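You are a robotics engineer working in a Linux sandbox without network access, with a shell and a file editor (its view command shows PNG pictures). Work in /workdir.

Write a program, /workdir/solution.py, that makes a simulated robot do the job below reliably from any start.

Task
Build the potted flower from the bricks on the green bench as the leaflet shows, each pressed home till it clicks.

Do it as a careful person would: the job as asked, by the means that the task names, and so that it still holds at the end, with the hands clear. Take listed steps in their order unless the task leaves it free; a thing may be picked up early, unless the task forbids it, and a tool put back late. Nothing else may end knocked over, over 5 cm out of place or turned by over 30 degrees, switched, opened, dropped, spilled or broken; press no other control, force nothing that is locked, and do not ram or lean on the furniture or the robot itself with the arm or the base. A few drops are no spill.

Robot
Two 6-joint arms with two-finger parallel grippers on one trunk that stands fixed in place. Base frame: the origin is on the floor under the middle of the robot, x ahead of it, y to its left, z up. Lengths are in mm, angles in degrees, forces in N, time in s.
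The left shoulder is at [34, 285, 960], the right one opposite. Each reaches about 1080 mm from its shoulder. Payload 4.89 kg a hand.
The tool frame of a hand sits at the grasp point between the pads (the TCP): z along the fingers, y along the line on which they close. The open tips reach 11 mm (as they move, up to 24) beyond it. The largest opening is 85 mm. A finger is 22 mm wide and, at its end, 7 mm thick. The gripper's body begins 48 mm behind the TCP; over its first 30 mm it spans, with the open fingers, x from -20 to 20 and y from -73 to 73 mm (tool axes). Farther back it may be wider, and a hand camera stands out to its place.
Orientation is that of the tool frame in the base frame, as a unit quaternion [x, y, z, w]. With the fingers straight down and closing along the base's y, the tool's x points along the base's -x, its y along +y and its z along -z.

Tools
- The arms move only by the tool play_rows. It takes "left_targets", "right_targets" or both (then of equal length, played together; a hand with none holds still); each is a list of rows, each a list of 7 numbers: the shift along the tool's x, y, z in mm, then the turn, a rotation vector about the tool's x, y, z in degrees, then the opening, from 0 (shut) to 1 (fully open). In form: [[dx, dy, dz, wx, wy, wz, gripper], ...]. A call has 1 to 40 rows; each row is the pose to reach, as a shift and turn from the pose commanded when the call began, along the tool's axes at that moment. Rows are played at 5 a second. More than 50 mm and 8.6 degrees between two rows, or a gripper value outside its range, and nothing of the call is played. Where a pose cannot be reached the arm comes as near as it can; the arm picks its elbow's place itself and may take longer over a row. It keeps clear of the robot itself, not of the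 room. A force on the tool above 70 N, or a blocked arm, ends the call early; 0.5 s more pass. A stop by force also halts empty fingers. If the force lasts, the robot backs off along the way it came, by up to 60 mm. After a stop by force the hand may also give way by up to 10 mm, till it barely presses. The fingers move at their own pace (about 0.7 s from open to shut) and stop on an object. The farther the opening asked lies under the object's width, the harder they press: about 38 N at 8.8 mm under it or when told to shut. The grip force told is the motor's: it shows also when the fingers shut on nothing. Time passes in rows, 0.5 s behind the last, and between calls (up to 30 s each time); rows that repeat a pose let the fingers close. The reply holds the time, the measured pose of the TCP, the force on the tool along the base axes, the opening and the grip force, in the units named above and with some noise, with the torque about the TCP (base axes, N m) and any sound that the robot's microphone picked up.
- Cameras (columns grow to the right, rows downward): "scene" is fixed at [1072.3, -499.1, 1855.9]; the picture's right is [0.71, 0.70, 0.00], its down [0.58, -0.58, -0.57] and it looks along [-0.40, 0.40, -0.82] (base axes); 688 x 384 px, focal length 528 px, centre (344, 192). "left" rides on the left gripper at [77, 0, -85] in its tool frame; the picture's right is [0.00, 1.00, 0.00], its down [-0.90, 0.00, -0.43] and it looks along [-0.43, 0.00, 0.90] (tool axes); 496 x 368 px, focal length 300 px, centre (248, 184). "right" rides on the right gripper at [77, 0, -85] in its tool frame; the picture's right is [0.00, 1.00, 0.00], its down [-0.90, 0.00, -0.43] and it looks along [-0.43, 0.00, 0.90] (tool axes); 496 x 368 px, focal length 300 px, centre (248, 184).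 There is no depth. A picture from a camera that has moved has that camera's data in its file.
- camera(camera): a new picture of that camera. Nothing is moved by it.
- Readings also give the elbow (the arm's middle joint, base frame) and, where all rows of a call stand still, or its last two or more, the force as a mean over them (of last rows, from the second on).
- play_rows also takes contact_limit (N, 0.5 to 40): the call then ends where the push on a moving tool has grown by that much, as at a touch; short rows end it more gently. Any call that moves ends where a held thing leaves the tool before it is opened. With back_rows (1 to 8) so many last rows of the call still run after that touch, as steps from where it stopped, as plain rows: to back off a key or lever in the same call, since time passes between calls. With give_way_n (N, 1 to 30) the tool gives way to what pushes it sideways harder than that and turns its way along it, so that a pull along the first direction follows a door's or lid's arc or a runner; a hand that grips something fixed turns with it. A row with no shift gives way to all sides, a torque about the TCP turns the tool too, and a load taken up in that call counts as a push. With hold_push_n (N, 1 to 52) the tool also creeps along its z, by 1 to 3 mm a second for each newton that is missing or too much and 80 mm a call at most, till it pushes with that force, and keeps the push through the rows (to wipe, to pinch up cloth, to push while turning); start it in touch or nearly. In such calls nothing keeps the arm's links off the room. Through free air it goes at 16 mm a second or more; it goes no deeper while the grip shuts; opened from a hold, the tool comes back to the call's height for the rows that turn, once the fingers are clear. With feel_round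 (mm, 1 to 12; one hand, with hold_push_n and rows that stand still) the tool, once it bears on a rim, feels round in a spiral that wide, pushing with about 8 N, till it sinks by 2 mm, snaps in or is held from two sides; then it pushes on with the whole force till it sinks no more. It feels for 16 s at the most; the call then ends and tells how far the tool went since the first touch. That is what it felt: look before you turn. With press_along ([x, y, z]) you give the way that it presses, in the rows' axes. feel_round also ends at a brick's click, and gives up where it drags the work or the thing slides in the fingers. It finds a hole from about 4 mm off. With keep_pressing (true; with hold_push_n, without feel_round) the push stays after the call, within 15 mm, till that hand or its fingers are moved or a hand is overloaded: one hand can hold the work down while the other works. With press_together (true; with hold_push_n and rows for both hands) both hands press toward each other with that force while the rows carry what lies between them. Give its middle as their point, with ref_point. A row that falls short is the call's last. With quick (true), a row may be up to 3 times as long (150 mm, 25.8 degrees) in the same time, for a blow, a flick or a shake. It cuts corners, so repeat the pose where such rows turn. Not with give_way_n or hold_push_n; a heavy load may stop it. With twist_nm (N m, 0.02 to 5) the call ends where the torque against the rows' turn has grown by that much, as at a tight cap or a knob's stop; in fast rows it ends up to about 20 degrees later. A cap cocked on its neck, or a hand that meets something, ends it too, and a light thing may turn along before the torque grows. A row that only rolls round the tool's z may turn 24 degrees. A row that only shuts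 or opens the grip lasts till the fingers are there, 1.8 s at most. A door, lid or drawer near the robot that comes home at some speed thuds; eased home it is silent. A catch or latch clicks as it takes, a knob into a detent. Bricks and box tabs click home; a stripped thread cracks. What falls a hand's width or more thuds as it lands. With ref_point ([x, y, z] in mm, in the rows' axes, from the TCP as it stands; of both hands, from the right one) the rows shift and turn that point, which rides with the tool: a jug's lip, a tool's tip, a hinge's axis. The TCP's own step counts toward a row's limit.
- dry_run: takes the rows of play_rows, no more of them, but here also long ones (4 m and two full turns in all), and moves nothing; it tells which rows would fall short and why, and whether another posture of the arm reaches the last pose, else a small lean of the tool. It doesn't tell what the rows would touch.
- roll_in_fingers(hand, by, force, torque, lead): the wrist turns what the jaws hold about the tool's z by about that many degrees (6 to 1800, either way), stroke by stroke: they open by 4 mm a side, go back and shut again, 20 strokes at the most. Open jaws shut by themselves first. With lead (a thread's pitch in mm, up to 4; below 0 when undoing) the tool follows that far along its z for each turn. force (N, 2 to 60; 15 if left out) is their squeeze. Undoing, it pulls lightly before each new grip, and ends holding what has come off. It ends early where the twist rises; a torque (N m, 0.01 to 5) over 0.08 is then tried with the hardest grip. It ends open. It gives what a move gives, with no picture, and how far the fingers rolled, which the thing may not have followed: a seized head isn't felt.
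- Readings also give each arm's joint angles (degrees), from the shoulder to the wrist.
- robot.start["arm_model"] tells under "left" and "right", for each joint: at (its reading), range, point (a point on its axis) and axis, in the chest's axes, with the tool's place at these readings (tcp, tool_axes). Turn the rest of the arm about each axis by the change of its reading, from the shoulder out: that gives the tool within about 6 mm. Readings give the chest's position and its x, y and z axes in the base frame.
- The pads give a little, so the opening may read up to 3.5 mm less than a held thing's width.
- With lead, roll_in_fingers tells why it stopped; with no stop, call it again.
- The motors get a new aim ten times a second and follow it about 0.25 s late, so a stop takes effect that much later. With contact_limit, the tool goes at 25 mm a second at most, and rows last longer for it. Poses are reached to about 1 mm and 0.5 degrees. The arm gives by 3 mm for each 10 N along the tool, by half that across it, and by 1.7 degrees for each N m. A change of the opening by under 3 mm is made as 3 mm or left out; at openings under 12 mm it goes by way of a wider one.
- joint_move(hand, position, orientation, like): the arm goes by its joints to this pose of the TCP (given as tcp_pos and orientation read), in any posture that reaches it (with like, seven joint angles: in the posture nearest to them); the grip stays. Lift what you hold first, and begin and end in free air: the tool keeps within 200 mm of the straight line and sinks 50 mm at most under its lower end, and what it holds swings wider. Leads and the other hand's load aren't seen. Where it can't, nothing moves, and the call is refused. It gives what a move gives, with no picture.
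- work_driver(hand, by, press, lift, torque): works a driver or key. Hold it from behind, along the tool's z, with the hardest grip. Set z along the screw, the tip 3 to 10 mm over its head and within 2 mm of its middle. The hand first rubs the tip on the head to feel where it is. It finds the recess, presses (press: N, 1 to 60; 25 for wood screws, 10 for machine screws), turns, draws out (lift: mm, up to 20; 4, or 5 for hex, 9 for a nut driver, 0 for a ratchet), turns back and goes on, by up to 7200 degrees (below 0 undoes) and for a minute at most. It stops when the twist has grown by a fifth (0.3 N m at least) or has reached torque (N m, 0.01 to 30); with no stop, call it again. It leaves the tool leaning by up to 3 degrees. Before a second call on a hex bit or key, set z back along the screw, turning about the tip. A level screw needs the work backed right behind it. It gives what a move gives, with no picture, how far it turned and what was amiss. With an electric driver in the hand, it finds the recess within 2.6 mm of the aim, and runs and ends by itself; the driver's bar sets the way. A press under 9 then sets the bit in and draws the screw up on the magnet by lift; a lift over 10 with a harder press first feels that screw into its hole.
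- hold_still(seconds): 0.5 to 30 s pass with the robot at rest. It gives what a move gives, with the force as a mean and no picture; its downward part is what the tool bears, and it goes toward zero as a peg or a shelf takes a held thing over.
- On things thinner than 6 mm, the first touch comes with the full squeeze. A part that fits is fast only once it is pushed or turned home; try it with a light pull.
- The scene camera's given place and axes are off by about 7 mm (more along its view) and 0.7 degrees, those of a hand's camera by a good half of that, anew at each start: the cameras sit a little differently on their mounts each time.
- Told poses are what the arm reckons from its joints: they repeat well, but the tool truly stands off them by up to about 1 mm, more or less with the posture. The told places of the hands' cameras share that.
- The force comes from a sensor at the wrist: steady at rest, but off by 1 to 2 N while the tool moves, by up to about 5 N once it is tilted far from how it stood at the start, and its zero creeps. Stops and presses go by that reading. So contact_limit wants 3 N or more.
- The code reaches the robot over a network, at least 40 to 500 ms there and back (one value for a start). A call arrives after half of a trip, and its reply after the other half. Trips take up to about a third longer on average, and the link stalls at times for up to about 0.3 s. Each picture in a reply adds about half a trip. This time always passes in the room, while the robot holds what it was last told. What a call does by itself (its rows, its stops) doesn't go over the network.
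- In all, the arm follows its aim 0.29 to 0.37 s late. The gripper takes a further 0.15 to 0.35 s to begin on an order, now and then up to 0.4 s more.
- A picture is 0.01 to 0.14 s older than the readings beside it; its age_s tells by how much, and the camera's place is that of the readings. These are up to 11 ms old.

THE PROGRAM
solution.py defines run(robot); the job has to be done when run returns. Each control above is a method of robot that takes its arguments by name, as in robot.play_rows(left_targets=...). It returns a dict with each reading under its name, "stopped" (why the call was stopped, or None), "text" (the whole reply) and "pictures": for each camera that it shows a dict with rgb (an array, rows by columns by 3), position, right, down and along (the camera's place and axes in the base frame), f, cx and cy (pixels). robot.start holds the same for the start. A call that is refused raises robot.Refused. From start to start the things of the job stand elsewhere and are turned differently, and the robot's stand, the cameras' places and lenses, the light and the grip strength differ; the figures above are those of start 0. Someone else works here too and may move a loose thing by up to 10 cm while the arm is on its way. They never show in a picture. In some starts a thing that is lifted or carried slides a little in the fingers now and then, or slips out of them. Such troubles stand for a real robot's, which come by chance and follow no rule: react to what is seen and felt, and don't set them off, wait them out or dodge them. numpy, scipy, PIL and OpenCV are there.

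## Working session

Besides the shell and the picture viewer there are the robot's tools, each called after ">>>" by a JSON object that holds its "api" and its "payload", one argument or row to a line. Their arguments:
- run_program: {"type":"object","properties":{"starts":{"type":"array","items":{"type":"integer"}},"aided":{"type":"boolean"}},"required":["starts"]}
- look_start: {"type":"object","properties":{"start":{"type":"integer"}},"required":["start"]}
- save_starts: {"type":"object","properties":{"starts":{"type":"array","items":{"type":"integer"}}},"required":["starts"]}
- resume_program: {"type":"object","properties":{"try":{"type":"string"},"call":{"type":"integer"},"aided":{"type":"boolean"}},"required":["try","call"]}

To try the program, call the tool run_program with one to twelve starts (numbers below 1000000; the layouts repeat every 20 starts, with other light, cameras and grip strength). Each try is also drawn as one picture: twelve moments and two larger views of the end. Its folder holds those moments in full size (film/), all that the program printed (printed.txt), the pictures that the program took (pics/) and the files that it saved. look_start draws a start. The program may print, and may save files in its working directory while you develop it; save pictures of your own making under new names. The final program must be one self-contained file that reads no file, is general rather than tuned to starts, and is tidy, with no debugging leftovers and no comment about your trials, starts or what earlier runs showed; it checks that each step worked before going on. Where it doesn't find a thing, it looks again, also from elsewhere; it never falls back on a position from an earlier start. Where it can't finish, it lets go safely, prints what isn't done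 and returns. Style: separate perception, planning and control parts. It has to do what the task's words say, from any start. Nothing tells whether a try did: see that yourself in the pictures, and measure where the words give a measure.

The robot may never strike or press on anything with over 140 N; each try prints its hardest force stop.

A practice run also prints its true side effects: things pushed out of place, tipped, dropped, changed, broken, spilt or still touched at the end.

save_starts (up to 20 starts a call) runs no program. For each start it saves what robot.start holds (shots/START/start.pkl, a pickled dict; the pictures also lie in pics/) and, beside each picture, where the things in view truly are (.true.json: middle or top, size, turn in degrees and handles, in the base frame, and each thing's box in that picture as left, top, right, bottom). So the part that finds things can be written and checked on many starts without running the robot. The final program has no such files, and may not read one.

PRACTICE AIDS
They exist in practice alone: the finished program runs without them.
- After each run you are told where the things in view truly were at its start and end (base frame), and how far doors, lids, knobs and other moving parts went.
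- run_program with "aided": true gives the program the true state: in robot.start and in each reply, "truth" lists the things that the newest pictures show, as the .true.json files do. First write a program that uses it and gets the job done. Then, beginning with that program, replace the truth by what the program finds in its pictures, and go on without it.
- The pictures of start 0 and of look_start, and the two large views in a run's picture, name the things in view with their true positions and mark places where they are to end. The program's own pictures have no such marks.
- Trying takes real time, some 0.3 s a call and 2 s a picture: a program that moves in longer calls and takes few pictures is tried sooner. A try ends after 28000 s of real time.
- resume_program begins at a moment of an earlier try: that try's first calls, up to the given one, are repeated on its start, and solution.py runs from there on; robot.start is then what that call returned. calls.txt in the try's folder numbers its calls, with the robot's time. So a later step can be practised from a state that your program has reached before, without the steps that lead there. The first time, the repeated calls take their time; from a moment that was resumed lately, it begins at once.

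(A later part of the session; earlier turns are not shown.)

```bash
cd /workdir; cat src/b_see3.py
```

```text
Fit = namedtuple("Fit", "part edges filled covered seen")


def grown(mask, pixels):
    return cv2.dilate(np.uint8(mask), cv2.getStructuringElement(cv2.MORPH_ELLIPSE, (2 * pixels + 1,) * 2)) > 0


def opened(mask, pixels):
    """The mask without its thin shreds."""
    return cv2.morphologyEx(np.uint8(mask), cv2.MORPH_OPEN, np.ones((pixels, pixels), np.uint8)) > 0


def closed(mask, pixels):
    """The mask without its small holes."""
    return cv2.morphologyEx(np.uint8(mask), cv2.MORPH_CLOSE, np.ones((pixels, pixels), np.uint8)) > 0


def colour_mask(view, colour):
    return closed(opened(view.shows(colour, "grey") if colour in ("black", "white") else view.shows(colour), 3), 5)


Blob = namedtuple("Blob", "mask middle inland")


def blobs(view, mask, ground, level, least=200, most=16000):
    """The mask's patches of a likely size (in square mm), each with the share of its rim that lies on the ground."""
    count, numbers, stats, middles = cv2.connectedComponentsWithStats(np.uint8(mask))
    for number in range(1, count):
        area = stats[number, cv2.CC_STAT_AREA]
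        if area > 40 and least < area / view.scale_at(view.on_level(middles[number], level)) ** 2 < most:
            patch = numbers == number
            rim = grown(patch, 7) & ~grown(patch, 3) & view.open_field
            if rim.any() and ground[rim].mean() > 0.2:
                yield Blob(patch, middles[number], ground[rim].mean())


def blob_frame(view, blob, level):
    """The middle and the diagonal of the smallest rectangle round a blob, seen as lying at that level."""
    middle, sides, _ = cv2.minAreaRect(np.float32(view.on_level(np.argwhere(blob)[:, ::-1] + 0.5, level)[:, :2]))
    return middle, np.hypot(*sides)


def weigh(view, part, mask, free, others):
    """How far a part's edges and silhouette agree with the picture and with the mask of its colour."""
    match, shape = judge_loose(view, part, others), view.silhouette([part])
    near = grown(shape, min(int(6 * view.scale_at(part.middle)), 20) + 2)
    common, shown = (shape & mask).sum(), (shape & free).sum()
    return Fit(part, match.edges, common / max(shown, 1), (common + 1) / ((near & mask).sum() + 1),
               min(match.seen, shown / max(shape.sum(), 1)))


def merit(fit):
    return 1.5 * fit.edges + fit.filled + fit.covered


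def fit_blob(view, blob, free, kind, bench, others):
    """The best way for a part to stand upright on the bench in a blob."""
    middle, diagonal = blob_frame(view, blob, bench + kind.height / 2)
    is_whole = not (grown(blob, 3) & ~free).any()
    radius = np.clip((diagonal - np.hypot(*kind.size[:2])) / 2, 7 if is_whole else kind.size[0] / 2, 50)
    frame = find_near(view, [Part(kind, np.eye(4))], level_pose(*middle, bench, 0), radius,
                      np.arange(0, kind.symmetry, 7.5), others, view.spread)
    return weigh(view, Part(kind, frame), blob, free, others)


def parts_in_blob(view, blob, free, colour, bench, others):
    """The upright parts that explain a blob."""
    found, kinds = [], [kind for kind in KINDS if kind.colour == colour]
    while blob.sum() > 60 and len(found) < 4:
        best = max((fit_blob(view, blob, free, kind, bench, others) for kind in kinds), key=merit)
        taken = grown(view.silhouette([best.part]), 2)
        could_be_longer = best.part.kind.long < max(kind.long for kind in kinds)
        if (best.seen < 0.7 or best.edges < 0.6 or best.filled < 0.65 or best.covered < 0.78 or merit(best) < 2.65
                or could_be_longer and free[grown(taken, 2)].mean() < 0.97):
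            break
        found.append(put_down(best.part, bench))
        blob = opened(blob & ~taken, 5)
    return found


class Outline:
    """What one view tells of a part that lies at an odd angle: the patch it must cover, and where it cannot be."""

    WAYS = np.stack([np.cos(np.arange(16) * np.pi / 8), np.sin(np.arange(16) * np.pi / 8)])

    def __init__(self, view, patch, allowed, spot):
        self.view, self.patch, self.scale = view, patch, view.scale_at(spot)
        pixels = np.argwhere(patch)[:, ::-1] + 0.5
        self.middle, self.extent = pixels.mean(0), (pixels @ self.WAYS).max(0)
        self.astray = cv2.distanceTransform(np.uint8(~allowed), cv2.DIST_L2, 3)

    def misfit(self, points):
        """For each set of corner points: the mean square (mm) of how far it strays and how far it falls short."""
        pixels = self.view.project(points)
        misses = (self.view.look_up(self.astray, pixels), self.extent - (pixels @ self.WAYS).max(1))
        return sum(np.mean(np.clip(miss / self.scale, 0, 12) ** 2, 1) for miss in misses)


def meeting_point(outlines, guess):
    """The point nearest to the rays through the middles of the outlines."""
    weight, pull = 0.002 * np.eye(3), 0.002 * guess
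    for outline in outlines:
        eye = outline.view.camera[:3, 3]
        ray = outline.view.on_level(outline.middle, guess[2]) - eye
        across = np.eye(3) - np.outer(ray, ray) / (ray @ ray)
        weight, pull = weight + across, pull + across @ eye
    return np.linalg.solve(weight, pull)


def poses_in_outlines(outlines, kind, spot, bench, others):
    """A few different poses in which a part would show in these outlines, found by a random search."""
    studs = CORNERS[1::2] * (*(kind.size[:2] / 2 - 4.6), kind.top) if kind.studded else np.zeros((0, 3))
    body = np.vstack([CORNERS, CORNERS[:4] * (0, 1, 1)]) + (0, 0, 1)
    shape = np.vstack([body * kind.size / 2, studs]) - (0, 0, kind.top / 2)
    solids = [(part.pose @ pose((0, 0, part.kind.height / 2)), part.kind.size / 2) for part in others
              if np.linalg.norm(part.middle - spot) < 110]
    dice = np.random.default_rng(0)

    def misfit(turns, middles):
        points = middles[:, None] + shape @ turns.transpose(0, 2, 1)
        inner = np.concatenate([points, (points + middles[:, None]) / 2], 1)
        sunk = np.minimum(box_gaps(inner, 0.0, solids, 0.0), points[..., 2].min(1) - bench)
        return sum(outline.misfit(points) for outline in outlines) + 0.3 * sunk ** 2

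    turns = Rotation.from_quat(dice.normal(size=(4000, 4))).as_matrix()
    middles = spot + dice.normal(0, 4, (len(turns), 3))
    kept = np.argsort(misfit(turns, middles))[:400:4]
    turns, middles, chains = turns[kept], middles[kept], np.arange(len(kept))
    for step in np.geomspace(1, 0.06, 30):
        change = step * dice.normal(size=(16, len(chains), 6)) * (np.arange(16) > 0)[:, None, None]
        turns = Rotation.from_rotvec(0.16 * change[..., :3].reshape(-1, 3)).as_matrix() @ np.tile(turns, (16, 1, 1))
        middles = (middles + 4 * change[..., 3:]).reshape(-1, 3)
        costs = misfit(turns, middles)
        kept = costs.reshape(16, -1).argmin(0) * len(chains) + chains
        turns, middles, costs = turns[kept], middles[kept], costs[kept]
    frames = []
    for turn, middle in zip(turns[np.argsort(costs)], middles[np.argsort(costs)]):
        frame = pose(middle)
        frame[:3, :3] = turn
        if all(turn_between(frame @ pose(turn=(0, 0, angle)), other) > 12
               for other in frames for angle in range(0, 360, kind.symmetry)):
            frames += [frame, frame @ pose(turn=(180, 0, 0))]
    return [frame @ pose((0, 0, -kind.top / 2)) for frame in frames[:8]]


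def levelled(part, bench):
    """The part laid flat on the bench, if it nearly lies so."""
    axis = np.abs(part.pose[2, :3]).argmax()
    up = part.pose[:3, axis] * np.sign(part.pose[2, axis])
    if up[2] < np.cos(np.radians(3)) or part.lowest > bench + 2.5:
        return part
    turn = pose(part.middle, np.degrees(np.cross(up, (0, 0, 1)))) @ pose(-part.middle)
    return put_down(Part(part.kind, turn @ part.pose), bench)


def locate(outlines, kinds, spot, bench, others):
    """The part, lying at any angle and height, that best explains the outlines of several views; or None."""
    views, fits = [outline.view for outline in outlines], []
    for kind in kinds:
        for frame in poses_in_outlines(outlines, kind, spot, bench, others):
            part = Part(kind, frame)
            part = Part(kind, settle(views, [Part(kind, np.eye(4))], frame, (4,) * 3 + (8,) * 3, others,
                                     pose(part.middle), (7, 5) + FINE_REACHES))
            matches = [judge_loose(view, part, others) for view in views]
            covered = [grown(outline.view.silhouette([part]), 2)[outline.patch].mean() for outline in outlines]
            if part.lowest > bench - 3 and not any(clash(part, other) for other in others):
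                fits.append(Fit(part, *np.mean(matches, 0)[:2], np.mean(covered), 1.0))
    best = max(fits, key=merit, default=None)
    if best is None or best.edges < 0.55 or best.filled < 0.6 or best.covered < 0.85:
        return None
    return levelled(best.part, bench)


def held_pose(view, held):
    """Where the part truly sits between the fingers (tool frame), or None if it does not show there."""
    group, expected = [Part(held.kind, np.eye(4))], view.tool @ held.pose
    pivot = view.tool @ pose(held.middle)
    fits = [settle([view], group, expected, (3, 1, 0.4, 0.3, 0.4, 0.5), pivot=pivot),
            settle([view], group, expected, (5, 1, 4, 0.5, 6, 0.7), pivot=pivot, reaches=(7, 5) + FINE_REACHES)]
    scores = [judge(view, moved(group, fit)).edges for fit in fits]
    if max(scores) < 0.75:
        trials = [pivot @ pose((x, 0, z), (0, pitch, 0)) @ inverse(pivot) @ expected for x in range(-18, 19, 3)
                  for z in range(-3, 16, 3) for pitch in range(-30, 31, 6)]
        rough = sweep(view, group, trials, shift_grid(3, 1.5))
        fits.append(settle([view], group, rough, (5, 1, 4, 0.5, 6, 0.7), pivot=pivot))
        scores.append(judge(view, moved(group, fits[-1])).edges)
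    has_slid = np.linalg.norm(fits[1][:3, 3] - fits[0][:3, 3]) > 1.2 or turn_between(*fits[:2]) > 1.2
    scores[0] += 0.0 if has_slid else 0.05
    return inverse(view.tool) @ fits[np.argmax(scores)] if max(scores) > 0.6 else None


def seat_pose(view, top, held):
    """Where the next part belongs, fitted with most weight on the studs right under it."""
    seat, model = top.base @ SLOTS[top.built].place, assembly(np.eye(4), top.built)
    frame = settle([view], model, top.base, (1, 1, 0.4, 0.3, 0.3, 1), held, pose(seat[:3, 3]), FINE_REACHES[2:])
    seat = frame @ SLOTS[top.built].place
    return level_pose(*seat[:3, 3], heading(seat[:3, 0]))


def plant_came_along(before, after, top, held):
    """Whether the plant has left its place between two views, for which the hand rose with the held part."""
    def support(view, frame):
        return judge(view, moved(model, frame), moved([held], view.tool)).edges

    model = assembly(np.eye(4), top.built)
    frame = find_near(before, model, top.base, 5, (0,), moved([held], before.tool))
    lifted = after.tool @ inverse(before.tool) @ frame
    print("   stick", np.round([support(before, frame), support(after, frame), support(after, lifted)], 2))  # DEBUG
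    return support(after, frame) < max(support(after, lifted), 0.8 * support(before, frame))


def part_in_slot(view, base, number):
    """A slot's part as it shows in the view, and how well it shows."""
    *below, part = assembly(base, number + 1)
    part = Part(part.kind, settle([view], [Part(part.kind, np.eye(4))], part.pose, (0.7, 0.7, 3, 1, 1, 0.7), below,
                                  pose(part.middle), (7, 5) + FINE_REACHES))
    return part, judge(view, [part], below)


def is_borne_out(match):
    return match.edges > 0.7 and match.colour > 0.45 and match.seen > 0.5


def calibrate(views, base):
    """How the camera truly sits against its told place, from close views of the bare base plate; None if unsure."""
    plate = [Part(BASE, np.eye(4))]
    fits = [(view, find_near(view, plate, base, 18, range(-6, 7, 3), spread=ANY_HEIGHT)) for view in views]
    fits = [(view, fit) for view, fit in fits if judge(view, moved(plate, fit)).edges > 0.65]
    corners, spread = corners_of(plate[0].box), np.array([4, 4, 10, 0.4, 0.4, 0.4, 20, 20, 20])

    def sights(numbers):
        frame = base @ level_pose(*numbers[6:8], 0, numbers[8])
        return [(view, view.told @ pose(numbers[:3], numbers[3:6]), plate, frame, ()) for view, _ in fits]

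    def misses(numbers):
        return np.array([view.pinhole(carry(inverse(camera) @ frame, corners)) - view.project(carry(fit, corners))
                         for (view, camera, _, frame, _), (_, fit) in zip(sights(numbers), fits)])

    while len(fits) >= 3:
        rough = least_squares(lambda numbers: np.append(misses(numbers), numbers / spread), np.zeros(9)).x
        errors = np.mean(misses(rough) ** 2, (1, 2))
        if np.sqrt(errors.mean()) < 1.2:
            numbers = rough + align(lambda change: sights(rough + change), spread, FINE_REACHES[2:])
            return pose(numbers[:3], numbers[3:6])
        del fits[errors.argmax()]
    return None


CELL = 15.0
CELLS = np.stack(np.meshgrid(np.arange(0, 1230, CELL), np.arange(-1230, 1230, CELL), indexing="ij"), -1)
Clue = namedtuple("Clue", "colour spot")


def cells_near(spot, radius):
    return np.linalg.norm(CELLS - spot[:2], axis=2) < radius


def well_seen(cameras, points):
    """For each hand camera and point: whether a part there would show whole and large enough."""
    local = (points - cameras[:, None, :3, 3]) @ cameras[:, :3, :3]
    depth = np.maximum(local[..., 2], 1.0)
    return ((depth < 480) & (np.abs(local[..., 0]) + 40 < 0.78 * depth)
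            & (local[..., 1] - 40 > -0.58 * depth) & (local[..., 1] + 20 < 0.16 * depth))


class Worktop:
    """What the pictures so far tell about the bench and the things on it."""

    def __init__(self):
        self.height = USUAL_BENCH_HEIGHT
        self.leaflet, self.leaflet_margin, self.caution = None, 30.0, 1.0
        self.base, self.built = None, 0
        self.loose, self.clues = [], []
        self.fresh, self.plant_is_fresh = [], False
        self.cluttered, self.hinted = np.zeros((2, *CELLS.shape[:2]), bool)
        self.looked, self.bench_votes = np.zeros((2, *CELLS.shape[:2]))

    @property
    def cells(self):
        return np.dstack([CELLS, np.full(CELLS.shape[:2], self.height)])

    @property
    def bare(self):
        return self.bench_votes > 0

    @property
    def plant(self):
        return [] if self.base is None else assembly(self.base, self.built)

    @property
    def fixtures(self):
        return [] if self.leaflet is None else leaflet_boxes(self.leaflet, self.leaflet_margin * self.caution)

    @property
    def interest(self):
        """How much each cell is worth looking at."""
        return (0.02 + grown(self.bare, 4) + 40 * self.hinted) * 0.1 ** self.looked

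    def parts(self, without=None, built=None):
        """The loose parts but one and the plant, as it is or when it has grown so far."""
        plant = self.plant if built is None else assembly(self.base, built)
        return plant + [part for part in self.loose if part is not without]

    def missing(self, held=()):
        """The kinds of which fewer lie in sight than the rest of the flower needs."""
        needed, known = [slot.kind for slot in SLOTS[self.built:]], [part.kind for part in (*self.loose, *held)]
        return [kind for kind in KINDS if needed.count(kind) > known.count(kind)]

    def hint(self, spot, radius, afresh=True):
        near = cells_near(spot, radius)
        self.hinted |= near
        if afresh:
            self.looked[near] = 0

    def add_clue(self, colour, spot):
        """Notes a place where a part of that colour seems to be, though it could not be made out."""
        self.clues = [clue for clue in self.clues if clue.colour != colour or np.linalg.norm(clue.spot - spot) > 40]
        self.clues.append(Clue(colour, spot))

    def doubt(self, part):
        """Forgets a part that was not as expected, so that it is looked for afresh."""
        self.loose = [other for other in self.loose if other is not part]
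        self.hint(part.middle, 130)

    def set_height(self, height):
        lift = pose((0, 0, height - self.height))
        self.height, self.base, self.loose = height, lift @ self.base, moved(self.loose, lift)

    def unexplained(self, view, parts):
        """A mask of the picture without the leaflet and these parts."""
        known = view.cover(corners_of(box) for box in self.fixtures[:1]) | grown(view.silhouette(parts), 2)
        return view.open_field & ~known

    def spot_behind(self, view, pixel):
        """Where the middle of a part that shows at this pixel may be: on the plant, or else on the bench."""
        ray = view.on_level(pixel, self.height + np.arange(170, 9, -5)[:, None])
        gaps = box_gaps(ray[:, None], 0.0, [part.box for part in self.plant], 20.0)
        return next((spot for spot, gap in zip(ray, gaps) if gap < 6), ray[-1])

    def note_bench(self, view, held=()):
        """Lets the view vote on each cell: for it if it shows the bench, against it if it shows something unknown."""
        count, numbers, stats, _ = cv2.connectedComponentsWithStats(np.uint8(opened(view.shows("bench"), 3)))
        if count > 1:
            bench = closed(numbers == 1 + stats[1:, cv2.CC_STAT_AREA].argmax(), 5) & view.open_field
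            votes = np.where(bench, 1, -1 * self.unexplained(view, [*self.parts(), *held]))
            self.bench_votes = np.clip(self.bench_votes + view.look_up(votes, view.project(self.cells)), -3, 3)

    def take_overview(self, view):
        """From the fixed camera: where the bench lies, and where something of a wanted colour shows."""
        self.note_bench(view)
        free, level = self.unexplained(view, self.plant + self.loose), self.height + 10
        for colour in {kind.colour for kind in self.missing() + [BASE]}:
            for blob in blobs(view, colour_mask(view, colour) & free, view.shows("bench"), level, least=400):
                self.hint(view.on_level(blob.middle, level), 20)

    def take_in(self, view, held=()):
        """From a hand's camera: brings the plant and the loose parts up to date."""
        self.follow_plant(view, list(held))
        free = self.unexplained(view, self.plant + list(held))
        self.follow_loose(view, free, list(held))
        self.note_bench(view, held)
        in_sight = view.look_up(free, view.project(self.cells))
        self.looked += in_sight & well_seen(view.camera[None], self.cells.reshape(-1, 3)).reshape(in_sight.shape)

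    def follow_plant(self, view, held):
        model, found = assembly(np.eye(4), self.built), None
        in_front = held + [part for part in self.loose if not part.stands_on(self.height)]

        def fit(parts, guess, radius, angles):
            frame = find_near(view, parts, guess, radius, angles, in_front, view.spread)
            match = judge(view, moved(parts, frame), in_front)
            return frame if match.edges > 0.65 and match.colour > 0.5 and match.seen > 0.5 else None

        is_due = self.base is not None and judge(view, self.plant, in_front).seen > 0.5
        if is_due:
            found = fit(model, self.base, 6, (0,))
        if is_due and found is None and not held:
            found = fit(assembly(np.eye(4), self.built + 1), self.base, 6, (0,))
        if found is None:
            yaw, level = 0 if self.base is None else heading(self.base[:3, 0]), self.height + PLATE
            blue = colour_mask(view, BASE.colour) & self.unexplained(view, held if is_due else held + self.plant)
            for blob in blobs(view, blue, view.shows("bench"), level, least=900):
                guess = level_pose(*blob_frame(view, blob.mask, level)[0], self.height, yaw)
                if found is None:
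                    guess = find_near(view, model, guess, 40, range(-42, 43, 6), in_front, view.spread)
                    found = fit(model, guess, 8, (-3, 0, 3))
        self.plant_is_fresh = found is not None
        if found is not None:
            self.base = level_pose(*found[:2, 3], self.height, heading(found[:3, 0]))
        elif is_due:
            self.hint(self.base[:3, 3], 150, afresh=False)

    def follow_part(self, view, part, mask, free, others):
        """Whether a known part is due to show in the view, and the part as it shows there or None."""
        on_bench = part.stands_on(self.height)
        if (view.blur_at(part.middle) > 2 * part.blur + 2
                or (weigh(view, part, mask, free, others) if on_bench else judge(view, [part], others)).seen < 0.5):
            return False, None
        frame = find_near(view, [Part(part.kind, np.eye(4))], part.pose, 4, (0,), others, view.spread)
        if on_bench:
            fit = weigh(view, Part(part.kind, frame), mask, free, others)
            shows = fit.covered > 0.88 and (fit.edges > 0.8 or fit.edges > 0.68 and merit(fit) > 2.6)
        else:
            match = judge(view, [Part(part.kind, frame)], others)
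            shows = match.edges > 0.55 and match.colour > 0.55
        return True, put_down(Part(part.kind, frame), part.lowest) if shows else None

    def sharpest(self, view, part):
        """The part as it was just seen, unless that agrees with what a sharper picture has told."""
        blur = view.blur_at(part.middle)
        return next((old for old in self.loose if old.kind == part.kind and 1.5 * old.blur < blur
                     and distance(old.pose, part.pose) < 4 * blur), Part(part.kind, part.pose, blur))

    def follow_loose(self, view, free, held):
        others = self.plant + held
        masks = {kind.colour: colour_mask(view, kind.colour) & free for kind in KINDS}
        fresh, unseen = [], []
        for part in self.loose:
            is_due, seen = self.follow_part(view, part, masks[part.kind.colour], free, others)
            if seen:
                fresh.append(seen)
            elif is_due and view.shows("bench")[view.silhouette([part]) & view.open_field].mean() > 0.6:
                self.hint(part.middle, 130)
            else:
                unseen.append(part)
        if self.plant_is_fresh and self.built < len(SLOTS) and not held:
            part, match = part_in_slot(view, self.base, self.built)
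            if is_borne_out(match):
                fresh = [other for other in fresh if not clash(part, other)] + [part]
        free, puzzles = free & ~grown(view.silhouette(fresh), 2), []
        ground = view.shows("bench") | grown(view.silhouette(fresh + others), 2)
        for colour, mask in masks.items():
            for blob in blobs(view, mask & free, ground, self.height + 10):
                found = parts_in_blob(view, blob.mask, free, colour, self.height, others)
                fresh += [part for part in found if not any(clash(part, other) for other in fresh + others)]
                if not found and blob.inland > 0.6 and not view.look_up(view.silhouette(unseen), blob.middle):
                    puzzles.append(Clue(colour, self.spot_behind(view, blob.middle)))
        self.fresh = fresh = list(dict.fromkeys(self.sharpest(view, part) for part in fresh))
        self.loose = fresh + [part for part in unseen if not any(clash(part, other) for other in fresh)]
        for clue in puzzles:
            self.add_clue(*clue)
        self.clues = [clue for clue in self.clues
                      if not any(part.kind.colour == clue.colour and np.linalg.norm(part.middle - clue.spot) < 25
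                                 for part in fresh)]

    def outline_near(self, view, colour, spot):
        """The outline of the unexplained patch of that colour that shows nearest to a spot, or None."""
        known, mask = self.plant + self.loose, colour_mask(view, colour)
        free, scale, pixel = self.unexplained(view, known), view.scale_at(spot), view.project(spot)
        ground = view.shows("bench") | ~free
        near = [blob for blob in blobs(view, opened(mask & free, 3), ground, spot[2], least=60)
                if np.linalg.norm(blob.middle - pixel) < 90 * scale and blob.inland > 0.45]
        if not near:
            return None
        main = min(near, key=lambda blob: np.linalg.norm(blob.middle - pixel) / np.sqrt(blob.mask.sum()))
        hiding = view.silhouette([part for part in known if part.kind.colour != colour and part.kind != BASE])
        return Outline(view, main.mask, mask | hiding | ~view.open_field, spot)

    def add_stray(self, outlines, colour, spot):
        """Makes out a missing part from its outlines in several views."""
        kinds = [kind for kind in self.missing() if kind.colour == colour]
        part = locate(outlines, kinds, spot, self.height, self.plant + self.loose)
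        if part:
            self.loose.append(part)


def clash(first, second):
    """Whether two parts would have to stand in each other."""
    def inside(part, other):
        frame, half = other.box
        core = carry(part.box[0], np.vstack([CORNERS, np.zeros(3)]) * np.maximum(part.box[1] - 6, 0))
        return (np.abs(carry(inverse(frame), core)) < half).all(1).any()

    return inside(first, second) or inside(second, first)
```

```bash
cd /workdir; cat src/b_see.py src/b_see2.py
```

```text
# ======================================================================================================
# Perception
# ======================================================================================================

LABELS = {name: number for number, name in
          enumerate(("other", "bench", "grey", "white", "black", "red", "orange", "yellow", "green", "blue"))}
BENCH_COLOUR = np.float32([120, 150, 128])
PATTERN_TRUST, EDGE_ERROR = 0.5, 1.5
FINE_REACHES = (4, 3, 2, 1.5, 1.2, 1.2)
ON_BENCH, ANY_HEIGHT = (10, 10, 0.3, 0.05, 0.05, 10), (10, 10, 8, 0.5, 0.5, 10)


def sample(image, pixels):
    """The image, interpolated at an array (rows x columns x 2) of pixel places."""
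    return cv2.remap(image, np.float32(pixels - 0.5), None, cv2.INTER_LINEAR, borderMode=cv2.BORDER_REPLICATE)


class View:
    """One picture with its camera. `fix` is how the camera truly sits against its told place, if that is known."""

    def __init__(self, picture, fix=None, opening=None):
        self.told = pose(picture["position"])
        self.told[:3, :3] = Rotation.from_matrix(np.c_[picture["right"], picture["down"], picture["along"]]).as_matrix()
        self.picture, self.opening = picture, opening
        self.fix, self.spread, self.doubt = (np.eye(4), ANY_HEIGHT, 6.0) if fix is None else (fix, ON_BENCH, 1.5)
        self.focal, self.centre = picture["f"], np.array([picture["cx"], picture["cy"]])
        self.rgb = np.float32(picture["rgb"])
        self.size = np.array(self.rgb.shape[1::-1])

    @property
    def camera(self):
        return self.told @ self.fix

    @property
    def tool(self):
        return self.told @ inverse(CAMERA_MOUNT)

    def pinhole(self, local):
        return self.focal * local[..., :2] / np.maximum(local[..., 2:], 1.0) + self.centre

    def project(self, points):
        return self.pinhole(carry(inverse(self.camera), points))

    def scale_at(self, point):
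        """Pixels for each millimetre."""
        return self.focal / max(carry(inverse(self.camera), point)[2], 1.0)

    def blur_at(self, point):
        """How many millimetres of a level top one pixel spans there; one at the least."""
        sight = self.camera[:3, 3] - point
        return max(1.0, sight @ sight / max(sight[2], 1.0) / self.focal)

    def on_level(self, pixels, height):
        """Where the rays through these pixels meet a level plane."""
        flat = (np.asarray(pixels, float) - self.centre) / self.focal
        rays = np.concatenate([flat, np.ones_like(flat[..., :1])], -1) @ self.camera[:3, :3].T
        return self.camera[:3, 3] + rays * ((self.camera[2, 3] - height) / np.maximum(-rays[..., 2:], 1e-3))

    def look_up(self, image, pixels):
        at = np.clip(pixels, 0, self.size - 1).astype(np.int32)
        return image[at[..., 1], at[..., 0]]

    def cover(self, solids):
        """A mask of where convex solids show, each given by its corners."""
        mask = np.zeros(self.rgb.shape[:2], np.uint8)
        for corners in solids:
            if carry(inverse(self.camera), corners)[:, 2].max() > 10:
                hull = cv2.convexHull(np.int32(np.clip(self.project(corners) - 0.5, -1e4, 1e4) * 8))
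                cv2.fillConvexPoly(mask, hull, 1, shift=3)
        return mask > 0

    def silhouette(self, parts):
        return self.cover(carry(part.pose, solid) for part in parts for solid in solid_model(part.kind))

    @cached_property
    def open_field(self):
        """A mask of the pixels that are neither on the border nor behind the hand's own fingers."""
        mask = np.zeros(self.rgb.shape[:2], np.uint8)
        mask[3:-3, 3:-3] = 1
        if self.opening is not None:
            balls = np.vstack(hand_balls(round(self.opening)))
            local = carry(inverse(CAMERA_MOUNT @ self.fix), balls[:, :3])
            for middle, radius in zip(local, balls[:, 3]):
                if middle[2] > 2 * radius:
                    spot = tuple(int(value) for value in self.pinhole(middle))
                    cv2.circle(mask, spot, int(self.focal * (1.25 * radius + self.doubt) / middle[2]), 0, -1)
        return mask > 0

    @cached_property
    def smooth(self):
        return cv2.GaussianBlur(self.rgb, (0, 0), 0.7)

    @cached_property
    def labels(self):
        """A colour name for each pixel, judged against the bench round it to cancel light and colour cast."""
        image = cv2.GaussianBlur(self.rgb, (0, 0), 1.0)
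        hue, saturation, value = cv2.split(cv2.cvtColor(image / 255, cv2.COLOR_RGB2HSV))
        bench = (hue > 70) & (hue < 190) & (saturation > 0.08) & (saturation < 0.42) & (value > 0.2)
        usual = np.median(image[bench], 0) if bench.sum() > 500 else BENCH_COLOUR
        for _ in range(2):
            weighted = np.dstack([image, np.ones_like(hue)]) * bench[..., None]
            local = cv2.GaussianBlur(cv2.resize(weighted, None, fx=0.125, fy=0.125, interpolation=cv2.INTER_AREA),
                                     (0, 0), 4)
            local = cv2.resize((local[..., :3] + 0.02 * usual) / (local[..., 3:] + 0.02), tuple(self.size))
            hue, saturation, value = cv2.split(cv2.cvtColor(image / local * BENCH_COLOUR / 150, cv2.COLOR_RGB2HSV))
            bench = (hue > 95) & (hue < 175) & (saturation > 0.115) & (saturation < 0.36) & (value > 0.4)
        hue = (hue + 40) % 360 - 40
        pale = saturation < 0.115
        tests = {"bench": bench,
                 "white": (saturation < 0.2) & (value > 1.15),
                 "black": ((saturation < 0.38) & (value < 0.45)) | (pale & (value < 0.7)),
                 "grey": pale,
                 "red": (hue < 11) & (saturation > 0.2),
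                 "orange": (hue < 34) & (saturation > 0.25),
                 "yellow": (hue > 34) & (hue < 65) & (saturation > 0.3),
                 "green": (hue > 105) & (hue < 165) & (saturation > 0.36),
                 "blue": (hue > 200) & (hue < 255)}
        return np.select(list(tests.values()), [LABELS[name] for name in tests]).astype(np.uint8)

    def shows(self, *colours):
        return np.any([self.labels == LABELS[colour] for colour in colours], 0) & self.open_field

    @cached_property
    def slopes(self):
        return [cv2.Sobel(self.smooth, cv2.CV_32F, 1 - axis, axis, scale=0.125) for axis in (0, 1)]

    @cached_property
    def noise(self):
        """The colour slope (levels for each pixel) that grain alone makes."""
        return max(0.8, float(np.median(np.linalg.norm(self.slopes[0][::3, ::3], axis=2))))

    @cached_property
    def grain(self):
        """Edge directions as complex numbers of doubled angle: size 1 on a clear edge, 0 on plain ground."""
        x, y = self.slopes
        xx, yy, xy = (cv2.GaussianBlur((a * b).sum(2), (0, 0), 0.8) for a, b in ((x, x), (y, y), (x, y)))
        return np.complex64((xx - yy + 2j * xy) / (xx + yy + (4 * self.noise) ** 2) * self.open_field)


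@lru_cache(maxsize=None)
def solid_model(kind):
    """The corners of a part's body and of each of its studs."""
    angles = np.arange(8) * np.pi / 4
    stud = np.array([(STUD_RADII[0] * np.cos(a), STUD_RADII[0] * np.sin(a), z)
                     for a in angles for z in (kind.height, kind.top)])
    return [(CORNERS + (0, 0, 1)) * kind.size / 2] + [stud + (x, y, 0) for x, y in kind.studs]


def rim_points(kind, inset):
    """Points round the underside, so far in from its edge, each with the direction of that edge."""
    half, axes = kind.size / 2 - inset, np.eye(3)
    return np.array([(t * (half[along] - 2) * axes[along] + side * half[1 - along] * axes[1 - along], axes[along])
                     for along in (0, 1) for side in (-1, 1) for t in np.linspace(-1, 1, int(half[along] / 2))])


@lru_cache(maxsize=None)
def edge_model(kind):
    """Points on a part's edges, each as five rows: place, direction, the two faces' normals, the faces' widths.

    The last number marks the fine pattern: the studs on top, the tubes and the rim underneath.
    """
    rows, size, axes = [], kind.size - (2 * BEVEL, 2 * BEVEL, 0), np.eye(3)
    for along, first, second in ((0, 1, 2), (1, 0, 2), (2, 0, 1)):
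        for a, b in ((-1, -1), (-1, 1), (1, -1), (1, 1)):
            corner = (a * axes[first] + b * axes[second] + axes[2]) * size / 2
            for t in np.linspace(-1, 1, int(size[along] / 2.2)) * (size[along] / 2 - 1.5):
                rows.append((corner + t * axes[along], axes[along], a * axes[first], b * axes[second],
                             (size[second], size[first], 0)))
    for middles, radii, z, face in ((kind.studs, STUD_RADII, kind.top, axes[2]), (kind.tubes, TUBE_RADII, 0, -axes[2])):
        for x, y in middles:
            for step in range(20):
                radius, c, s = radii[step % 2], np.cos(step * np.pi / 10), np.sin(step * np.pi / 10)
                rows.append(((x + radius * c, y + radius * s, z), (-s, c, 0), face, face, (99, 99, 1)))
    rows += [(*row, -axes[2], -axes[2], (99, 99, 1)) for row in rim_points(kind, WALL)]
    return np.array(rows, float)


def hidden_by(part, eye, points):
    """Which of the points the part's body or studs hide from the eye."""
    to_part = inverse(part.pose)
    start = carry(to_part, points)
    way = carry(to_part, eye) - start
    way[np.abs(way) < 1e-9] = 1e-9
    half = part.kind.size / 2 - (BEVEL, BEVEL, 0) - 0.05
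    low, high = ((0, 0, part.kind.height / 2) + np.array([-half, half])[:, None] - start) / way
    enter, leave = np.minimum(low, high).max(1), np.maximum(low, high).min(1)
    hidden = (enter < leave) & (leave > 0)
    if part.kind.studded:
        for level in part.kind.height + STUD_HEIGHT * np.array([0.0, 0.33, 0.66, 0.98]):
            t = (level - start[:, 2]) / way[:, 2]
            spot = start[:, :2] + t[:, None] * way[:, :2]
            hidden |= ((t > -1e-6) & (np.abs(spot) < half[:2]).all(1)
                       & (np.linalg.norm(spot % PITCH - PITCH / 2, axis=1) < STUD_RADII[0] + 0.3))
    return hidden


def unhidden(view, points, parts):
    eye = view.camera[:3, 3]
    seen = np.ones(len(points), bool)
    for part in parts:
        seen[seen] = ~hidden_by(part, eye, points[seen])
    return seen


def visible_edges(view, parts, others=()):
    """The edge points of the parts that face the camera unhidden: places, directions, whether in the pattern."""
    eye, found = view.camera[:3, 3], []
    for part in parts:
        model = edge_model(part.kind)
        sight = carry(inverse(part.pose), eye) - model[:, 0]
        facing = np.einsum("nkj,nj->nk", model[:, 2:4], sight) / np.sum(sight ** 2, 1, keepdims=True)
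        breadth = facing * model[:, 4, :2] * view.focal
        model = model[(breadth.max(1) > 0) & ((breadth.min(1) <= 0) | (breadth.min(1) > 3))]
        found.append(np.c_[carry(part.pose, model[:, 0]), model[:, 1] @ part.pose[:3, :3].T, model[:, 4, 2]])
    found = np.vstack(found)
    found = found[unhidden(view, found[:, :3], [*parts, *others])]
    return found[:, :3], found[:, 3:6], found[:, 6] > 0


def visible_faces(view, parts, others=()):
    """Points spread over the parts' unhidden faces, with the colour label that each should show."""
    eye, points, labels = view.camera[:3, 3], [], []
    for part in parts:
        half = part.kind.size / 2
        ticks = [np.linspace(-1, 1, max(1, round(h / 4))) * (h - 4) if h > 5 else np.zeros(1) for h in half]
        for axis in range(3):
            side = np.sign((carry(inverse(part.pose), eye) - (0, 0, half[2]))[axis])
            if axis == 2 or half[2] > 5:
                grid = np.meshgrid(*[[side * half[i]] if i == axis else ticks[i] for i in range(3)])
                face = np.stack(grid, -1).reshape(-1, 3) + (0, 0, half[2] + 0.1 * (axis == 2))
                face = rim_points(part.kind, WALL / 2)[:, 0] if axis == 2 and side < 0 else face
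                points.append(carry(part.pose, face))
                labels.append(np.full(len(face), LABELS[part.kind.colour]))
    points, labels = np.vstack(points), np.concatenate(labels)
    seen = unhidden(view, points, [*parts, *others])
    return points[seen], labels[seen]


def image_normals(view, points, directions):
    pixels = view.project(points)
    along = view.project(points + 0.1 * directions) - pixels
    along /= np.maximum(np.linalg.norm(along, axis=1, keepdims=True), 1e-9)
    return pixels, along[:, ::-1] * (1, -1)


def nearest_edges(view, pixels, normals, reach):
    """Along each normal: the offset of the most likely picture edge, and how clear it is (0 to 1)."""
    steps = np.arange(-np.ceil(reach + 1), np.ceil(reach + 1) + 0.1, 0.5)
    line = pixels[:, None] + steps[None, :, None] * normals[:, None]
    along = (normals[:, ::-1] * (1, -1))[:, None]
    profile = sum(sample(view.smooth, line + aside * along) for aside in (-0.8, 0, 0.8)) / 3
    slope = np.linalg.norm(profile[:, 2:] - profile[:, :-2], axis=2)
    before, at, after = slope[:, :-2], slope[:, 1:-1], slope[:, 2:]
    peak = (at >= before) & (at > after)
    offsets = steps[2:-2] + 0.25 * (before - after) / np.minimum(before - 2 * at + after, -1e-6)
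    merit = peak * np.sqrt(at) * np.exp(-np.minimum((offsets / reach) ** 2, 50))
    best = (np.arange(len(pixels)), merit.argmax(1))
    clear = at[best] ** 2 / (at[best] ** 2 + (5 * view.noise) ** 2)
    return np.where(peak[best], offsets[best], 0), clear * peak[best]


def align(sights, spread, reaches=FINE_REACHES):
    """Finds the numbers that lay model edges on picture edges.

    `sights(numbers)` lists (view, camera pose, parts, the pose to carry them by, things in front of them);
    `spread` is how far each number is expected to stray from zero.
    """
    spread, numbers = np.array(spread, float), np.zeros(len(spread))
    for reach in reaches:
        matches = []
        for view, camera, parts, frame, others in sights(numbers):
            undo = view.camera @ inverse(camera) @ frame
            points, directions, fine = visible_edges(view, [Part(p.kind, undo @ p.pose) for p in parts], others)
            pixels, normals = image_normals(view, points, directions)
            keep = view.look_up(view.open_field, pixels) & (~fine | (reach <= 4))
            if keep.sum() < 12:
                return None
            pixels, normals = pixels[keep], normals[keep]
            offsets, clear = nearest_edges(view, pixels, normals, reach)
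            matches.append((carry(inverse(undo), points[keep]), normals, np.sum(pixels * normals, 1) + offsets,
                            clear * np.where(fine[keep], PATTERN_TRUST, 1.0)))

        def misses(trial):
            return np.concatenate([np.sum(view.pinhole(carry(inverse(camera) @ frame, points)) * normals, 1) - aim
                                   for (view, camera, _, frame, _), (points, normals, aim, _)
                                   in zip(sights(trial), matches)])

        trust, miss = np.concatenate([match[3] for match in matches]), misses(numbers)
        slopes = np.stack([misses(numbers + 0.01 * unit) - miss for unit in np.eye(len(spread))], 1) / 0.01
        step = np.zeros(len(spread))
        for _ in range(4):
            weights = trust / (1 + ((miss + slopes @ step) / (0.4 * reach)) ** 2) ** 2 / EDGE_ERROR ** 2
            step = -np.linalg.solve(slopes.T @ (weights[:, None] * slopes) + np.diag(spread ** -2.0),
                                    slopes.T @ (weights * miss) + numbers / spread ** 2)
        numbers = numbers + step
    return numbers


def settle(views, parts, frame, spread, others=(), pivot=None, reaches=FINE_REACHES):
    """Refines the pose of a rigid group; it may shift along and turn about the pivot's axes within `spread`."""
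    pivot = pose(frame[:3, 3]) if pivot is None else pivot
    rest = inverse(pivot) @ frame

    def placed(numbers):
        return pivot @ pose(numbers[:3], numbers[3:]) @ rest

    numbers = align(lambda trial: [(view, view.camera, parts, placed(trial), others) for view in views],
                    spread, reaches)
    return frame if numbers is None else placed(numbers)


Match = namedtuple("Match", "edges colour seen pattern")


def judge(view, parts, others=()):
    """How well the picture bears the parts out: the share of edges, of colour, and of the parts that is in view."""
    points, directions, fine = visible_edges(view, parts, others)
    pixels, normals = image_normals(view, points, directions)
    keep = view.look_up(view.open_field, pixels)
    faces, labels = visible_faces(view, parts, others)
    spots = view.project(faces)
    shown = view.look_up(view.open_field, spots)
    if keep.sum() < 12 or not shown.any():
        return Match(0.0, 0.0, 0.0, 0.0)
    offsets, clear = nearest_edges(view, pixels[keep], normals[keep], 2.0)
    agree = (view.look_up(view.grain, pixels[keep]) * np.conj(normals[keep] @ (1, 1j)) ** 2).real > 0
    support = np.sqrt(clear) * agree * (np.abs(offsets) < 1.2)
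    edges = np.mean([support[group].mean() for group in (fine[keep], ~fine[keep]) if group.sum() > 5])
    colour = np.mean(view.look_up(view.labels, spots[shown]) == labels[shown])
    return Match(edges, colour, keep.mean(), support[fine[keep]].sum() / max(fine[keep].sum(), 1))


def judge_loose(view, part, others):
    """The same for one loose part. A tile has no studs to go by, so its top must not show the underside's pattern."""
    match = judge(view, [part], others)
    if not part.kind.studded and not match.pattern:
        turned_over = Part(part.kind, part.pose @ pose((0, 0, part.kind.height), (180, 0, 0)))
        if judge(view, [turned_over], others).pattern > 0.5:
            return match._replace(edges=0.0)
    return match


def thinned(array, count):
    return array[np.linspace(0, len(array) - 1, min(len(array), count)).astype(int)]


def sweep(view, parts, frames, shifts, others=()):
    """Tries each pose at each shift in the picture; gives the one that fits best, shifted level."""
    best_score, best = -1.0, frames[0]
    for frame in frames:
        placed = moved(parts, frame)
        points, directions, fine = visible_edges(view, placed, others)
        faces, labels = visible_faces(view, placed, others)
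        if len(points) < 12 or not len(faces):
            continue
        spots = view.project(thinned(faces, 30))
        score = 0.5 * (view.look_up(view.labels, spots + shifts[:, None]) == thinned(labels, 30)).mean(1)
        likely = np.argsort(-score, kind="stable")[:500]
        score = score[likely]
        for group, share in ((fine, 0.4), (~fine, 0.6 if fine.any() else 1.0)):
            if group.any():
                pixels, normals = image_normals(view, thinned(points[group], 70), thinned(directions[group], 70))
                grain = view.look_up(view.grain, pixels + shifts[likely, None])
                score += share * (grain @ np.complex64(np.conj(normals @ (1, 1j)) ** 2)).real / len(pixels)
        if score.max() > best_score:
            middle = points.mean(0)
            way = view.on_level(view.project(middle) + shifts[likely[score.argmax()]], middle[2]) - middle
            best_score, best = score.max(), shifted(frame, way)
    return best


def shift_grid(radius, step):
    ticks = np.arange(-int(radius / step), int(radius / step) + 1) * step
    grid = np.stack(np.meshgrid(ticks, ticks), -1).reshape(-1, 2)
    return np.float32(grid[np.linalg.norm(grid, axis=1) <= radius + 1e-6])


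def turned(frame, angles):
    """The pose turned about the upright through its own origin, once for each angle."""
    return [level_pose(*frame[:3, 3], angle) @ pose(-frame[:3, 3]) @ frame for angle in angles]


def find_near(view, parts, frame, radius, angles, others=(), spread=ON_BENCH):
    """The pose of a rigid group that lies within the radius of a guess, turned by one of the angles."""
    scale, loose_height = view.scale_at(frame[:3, 3]), spread[2] > 2
    step = max(1.5, 1.2 * scale)
    frame = sweep(view, parts, turned(frame, angles), shift_grid(radius * scale, step), others)
    if loose_height:
        sight = (frame - view.camera)[:3, 3] / distance(frame, view.camera)
        frames = [shifted(trial, depth * sight) for trial in turned(frame, (-3, 0, 3)) for depth in range(-24, 25, 4)]
        frame = sweep(view, parts, frames, shift_grid(15 * step, step), others)
    frame = sweep(view, parts, turned(frame, (-4, -2, 0, 2, 4)), shift_grid(3 * step, step / 2), others)
    return settle([view], parts, frame, spread, others, reaches=(7, 5, 5) * loose_height + FINE_REACHES)


@lru_cache(maxsize=None)
def leaflet_probes():
    """Points in the leaflet's frame, with what each earns if it shows paper and if it shows bench."""
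    half, lean = LEAFLET_WIDTH / 2, pose(turn=(-LEAFLET_LEAN, 0, 0))
    across, up = np.linspace(25 - half, half - 25, 12), np.linspace(25, LEAFLET_HEIGHT - 25, 7)
    rows = [(*carry(lean, (x, 0, z)), 0.5, -0.5) for x in across[::2] for z in up[1::2]]
    for gap in (4, 10, 22):
        rows += [(*carry(lean, (x, 0, gap)), 1, -1) for x in across]
        rows += [(x, -gap, 0, -1, 1) for x in across]
        for side in (-1, 1):
            rows += [(*carry(lean, (side * (half - gap), 0, z)), 1, -1) for z in up]
            rows += [(*carry(lean, (side * (half + gap), 0, z)), -0.5, 0.3) for z in up]
    return np.array(rows, np.float32)


def leaflet_scores(view, trials, bench):
    """How well each trial (x, y, yaw of the leaflet's lower edge) parts paper from bench, up to 1."""
    probes = leaflet_probes()
    foot, turn = trials[:, :2] @ (1, 1j), np.exp(1j * np.radians(trials[:, 2]))
    flat = foot[:, None] + turn[:, None] * (probes[:, :2] @ (1, 1j))
    pixels = view.project(np.stack([flat.real, flat.imag, np.broadcast_to(probes[:, 2] + bench, flat.shape)], -1))
    earned = (view.look_up(view.shows("white", "grey"), pixels) @ probes[:, 3]
              + view.look_up(view.shows("bench"), pixels) @ probes[:, 4])
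    eye = (view.camera[:2, 3] @ (1, 1j) - foot) / turn
    height, lean = view.camera[2, 3] - bench, np.radians(LEAFLET_LEAN)
    facing = (height * np.sin(lean) - eye.imag * np.cos(lean)) / np.hypot(np.abs(eye), height)
    return earned * np.clip(facing / 0.35, 0, 1) / np.maximum(probes[:, 3:].max(1), 0).sum()


def leaflet_share(view, leaflet):
    return leaflet_scores(view, np.array([[*leaflet[:2, 3], heading(leaflet[:3, 0])]]), leaflet[2, 3])[0]


def find_leaflet(views, bench):
    """The leaflet's pose and the largest share of its outline that one view bears out."""
    def scores(trials):
        return sum(leaflet_scores(view, trials, bench) * (0.5 if view.opening is None else 1) for view in views)

    seeds = []
    for view in views:
        border = grown(opened(view.shows("white", "grey"), 3), 5) & view.shows("bench")
        seeds.append(view.on_level(np.argwhere(border)[:, ::-1], bench)[:, :2])
    seeds = np.unique(np.round(np.vstack(seeds) / 20), axis=0) * 20
    seeds = seeds[np.linalg.norm(seeds, axis=1) < 1500]
    if not len(seeds):
        return None, 0.0
    batches = [np.c_[seeds, np.full(len(seeds), yaw)] for yaw in range(0, 360, 6)]
    best = np.vstack(batches)[np.concatenate([scores(batch) for batch in batches]).argmax()]
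    for shift, turn in ((12, 2.0), (5, 1.0), (2, 0.4)):
        ticks = np.arange(-4, 5)
        trials = best + np.stack(np.meshgrid(ticks * shift, ticks * shift, ticks * turn), -1).reshape(-1, 3)
        best = trials[scores(trials).argmax()]
    leaflet = level_pose(*best[:2], bench, best[2])
    return leaflet, max(leaflet_share(view, leaflet) for view in views)
```

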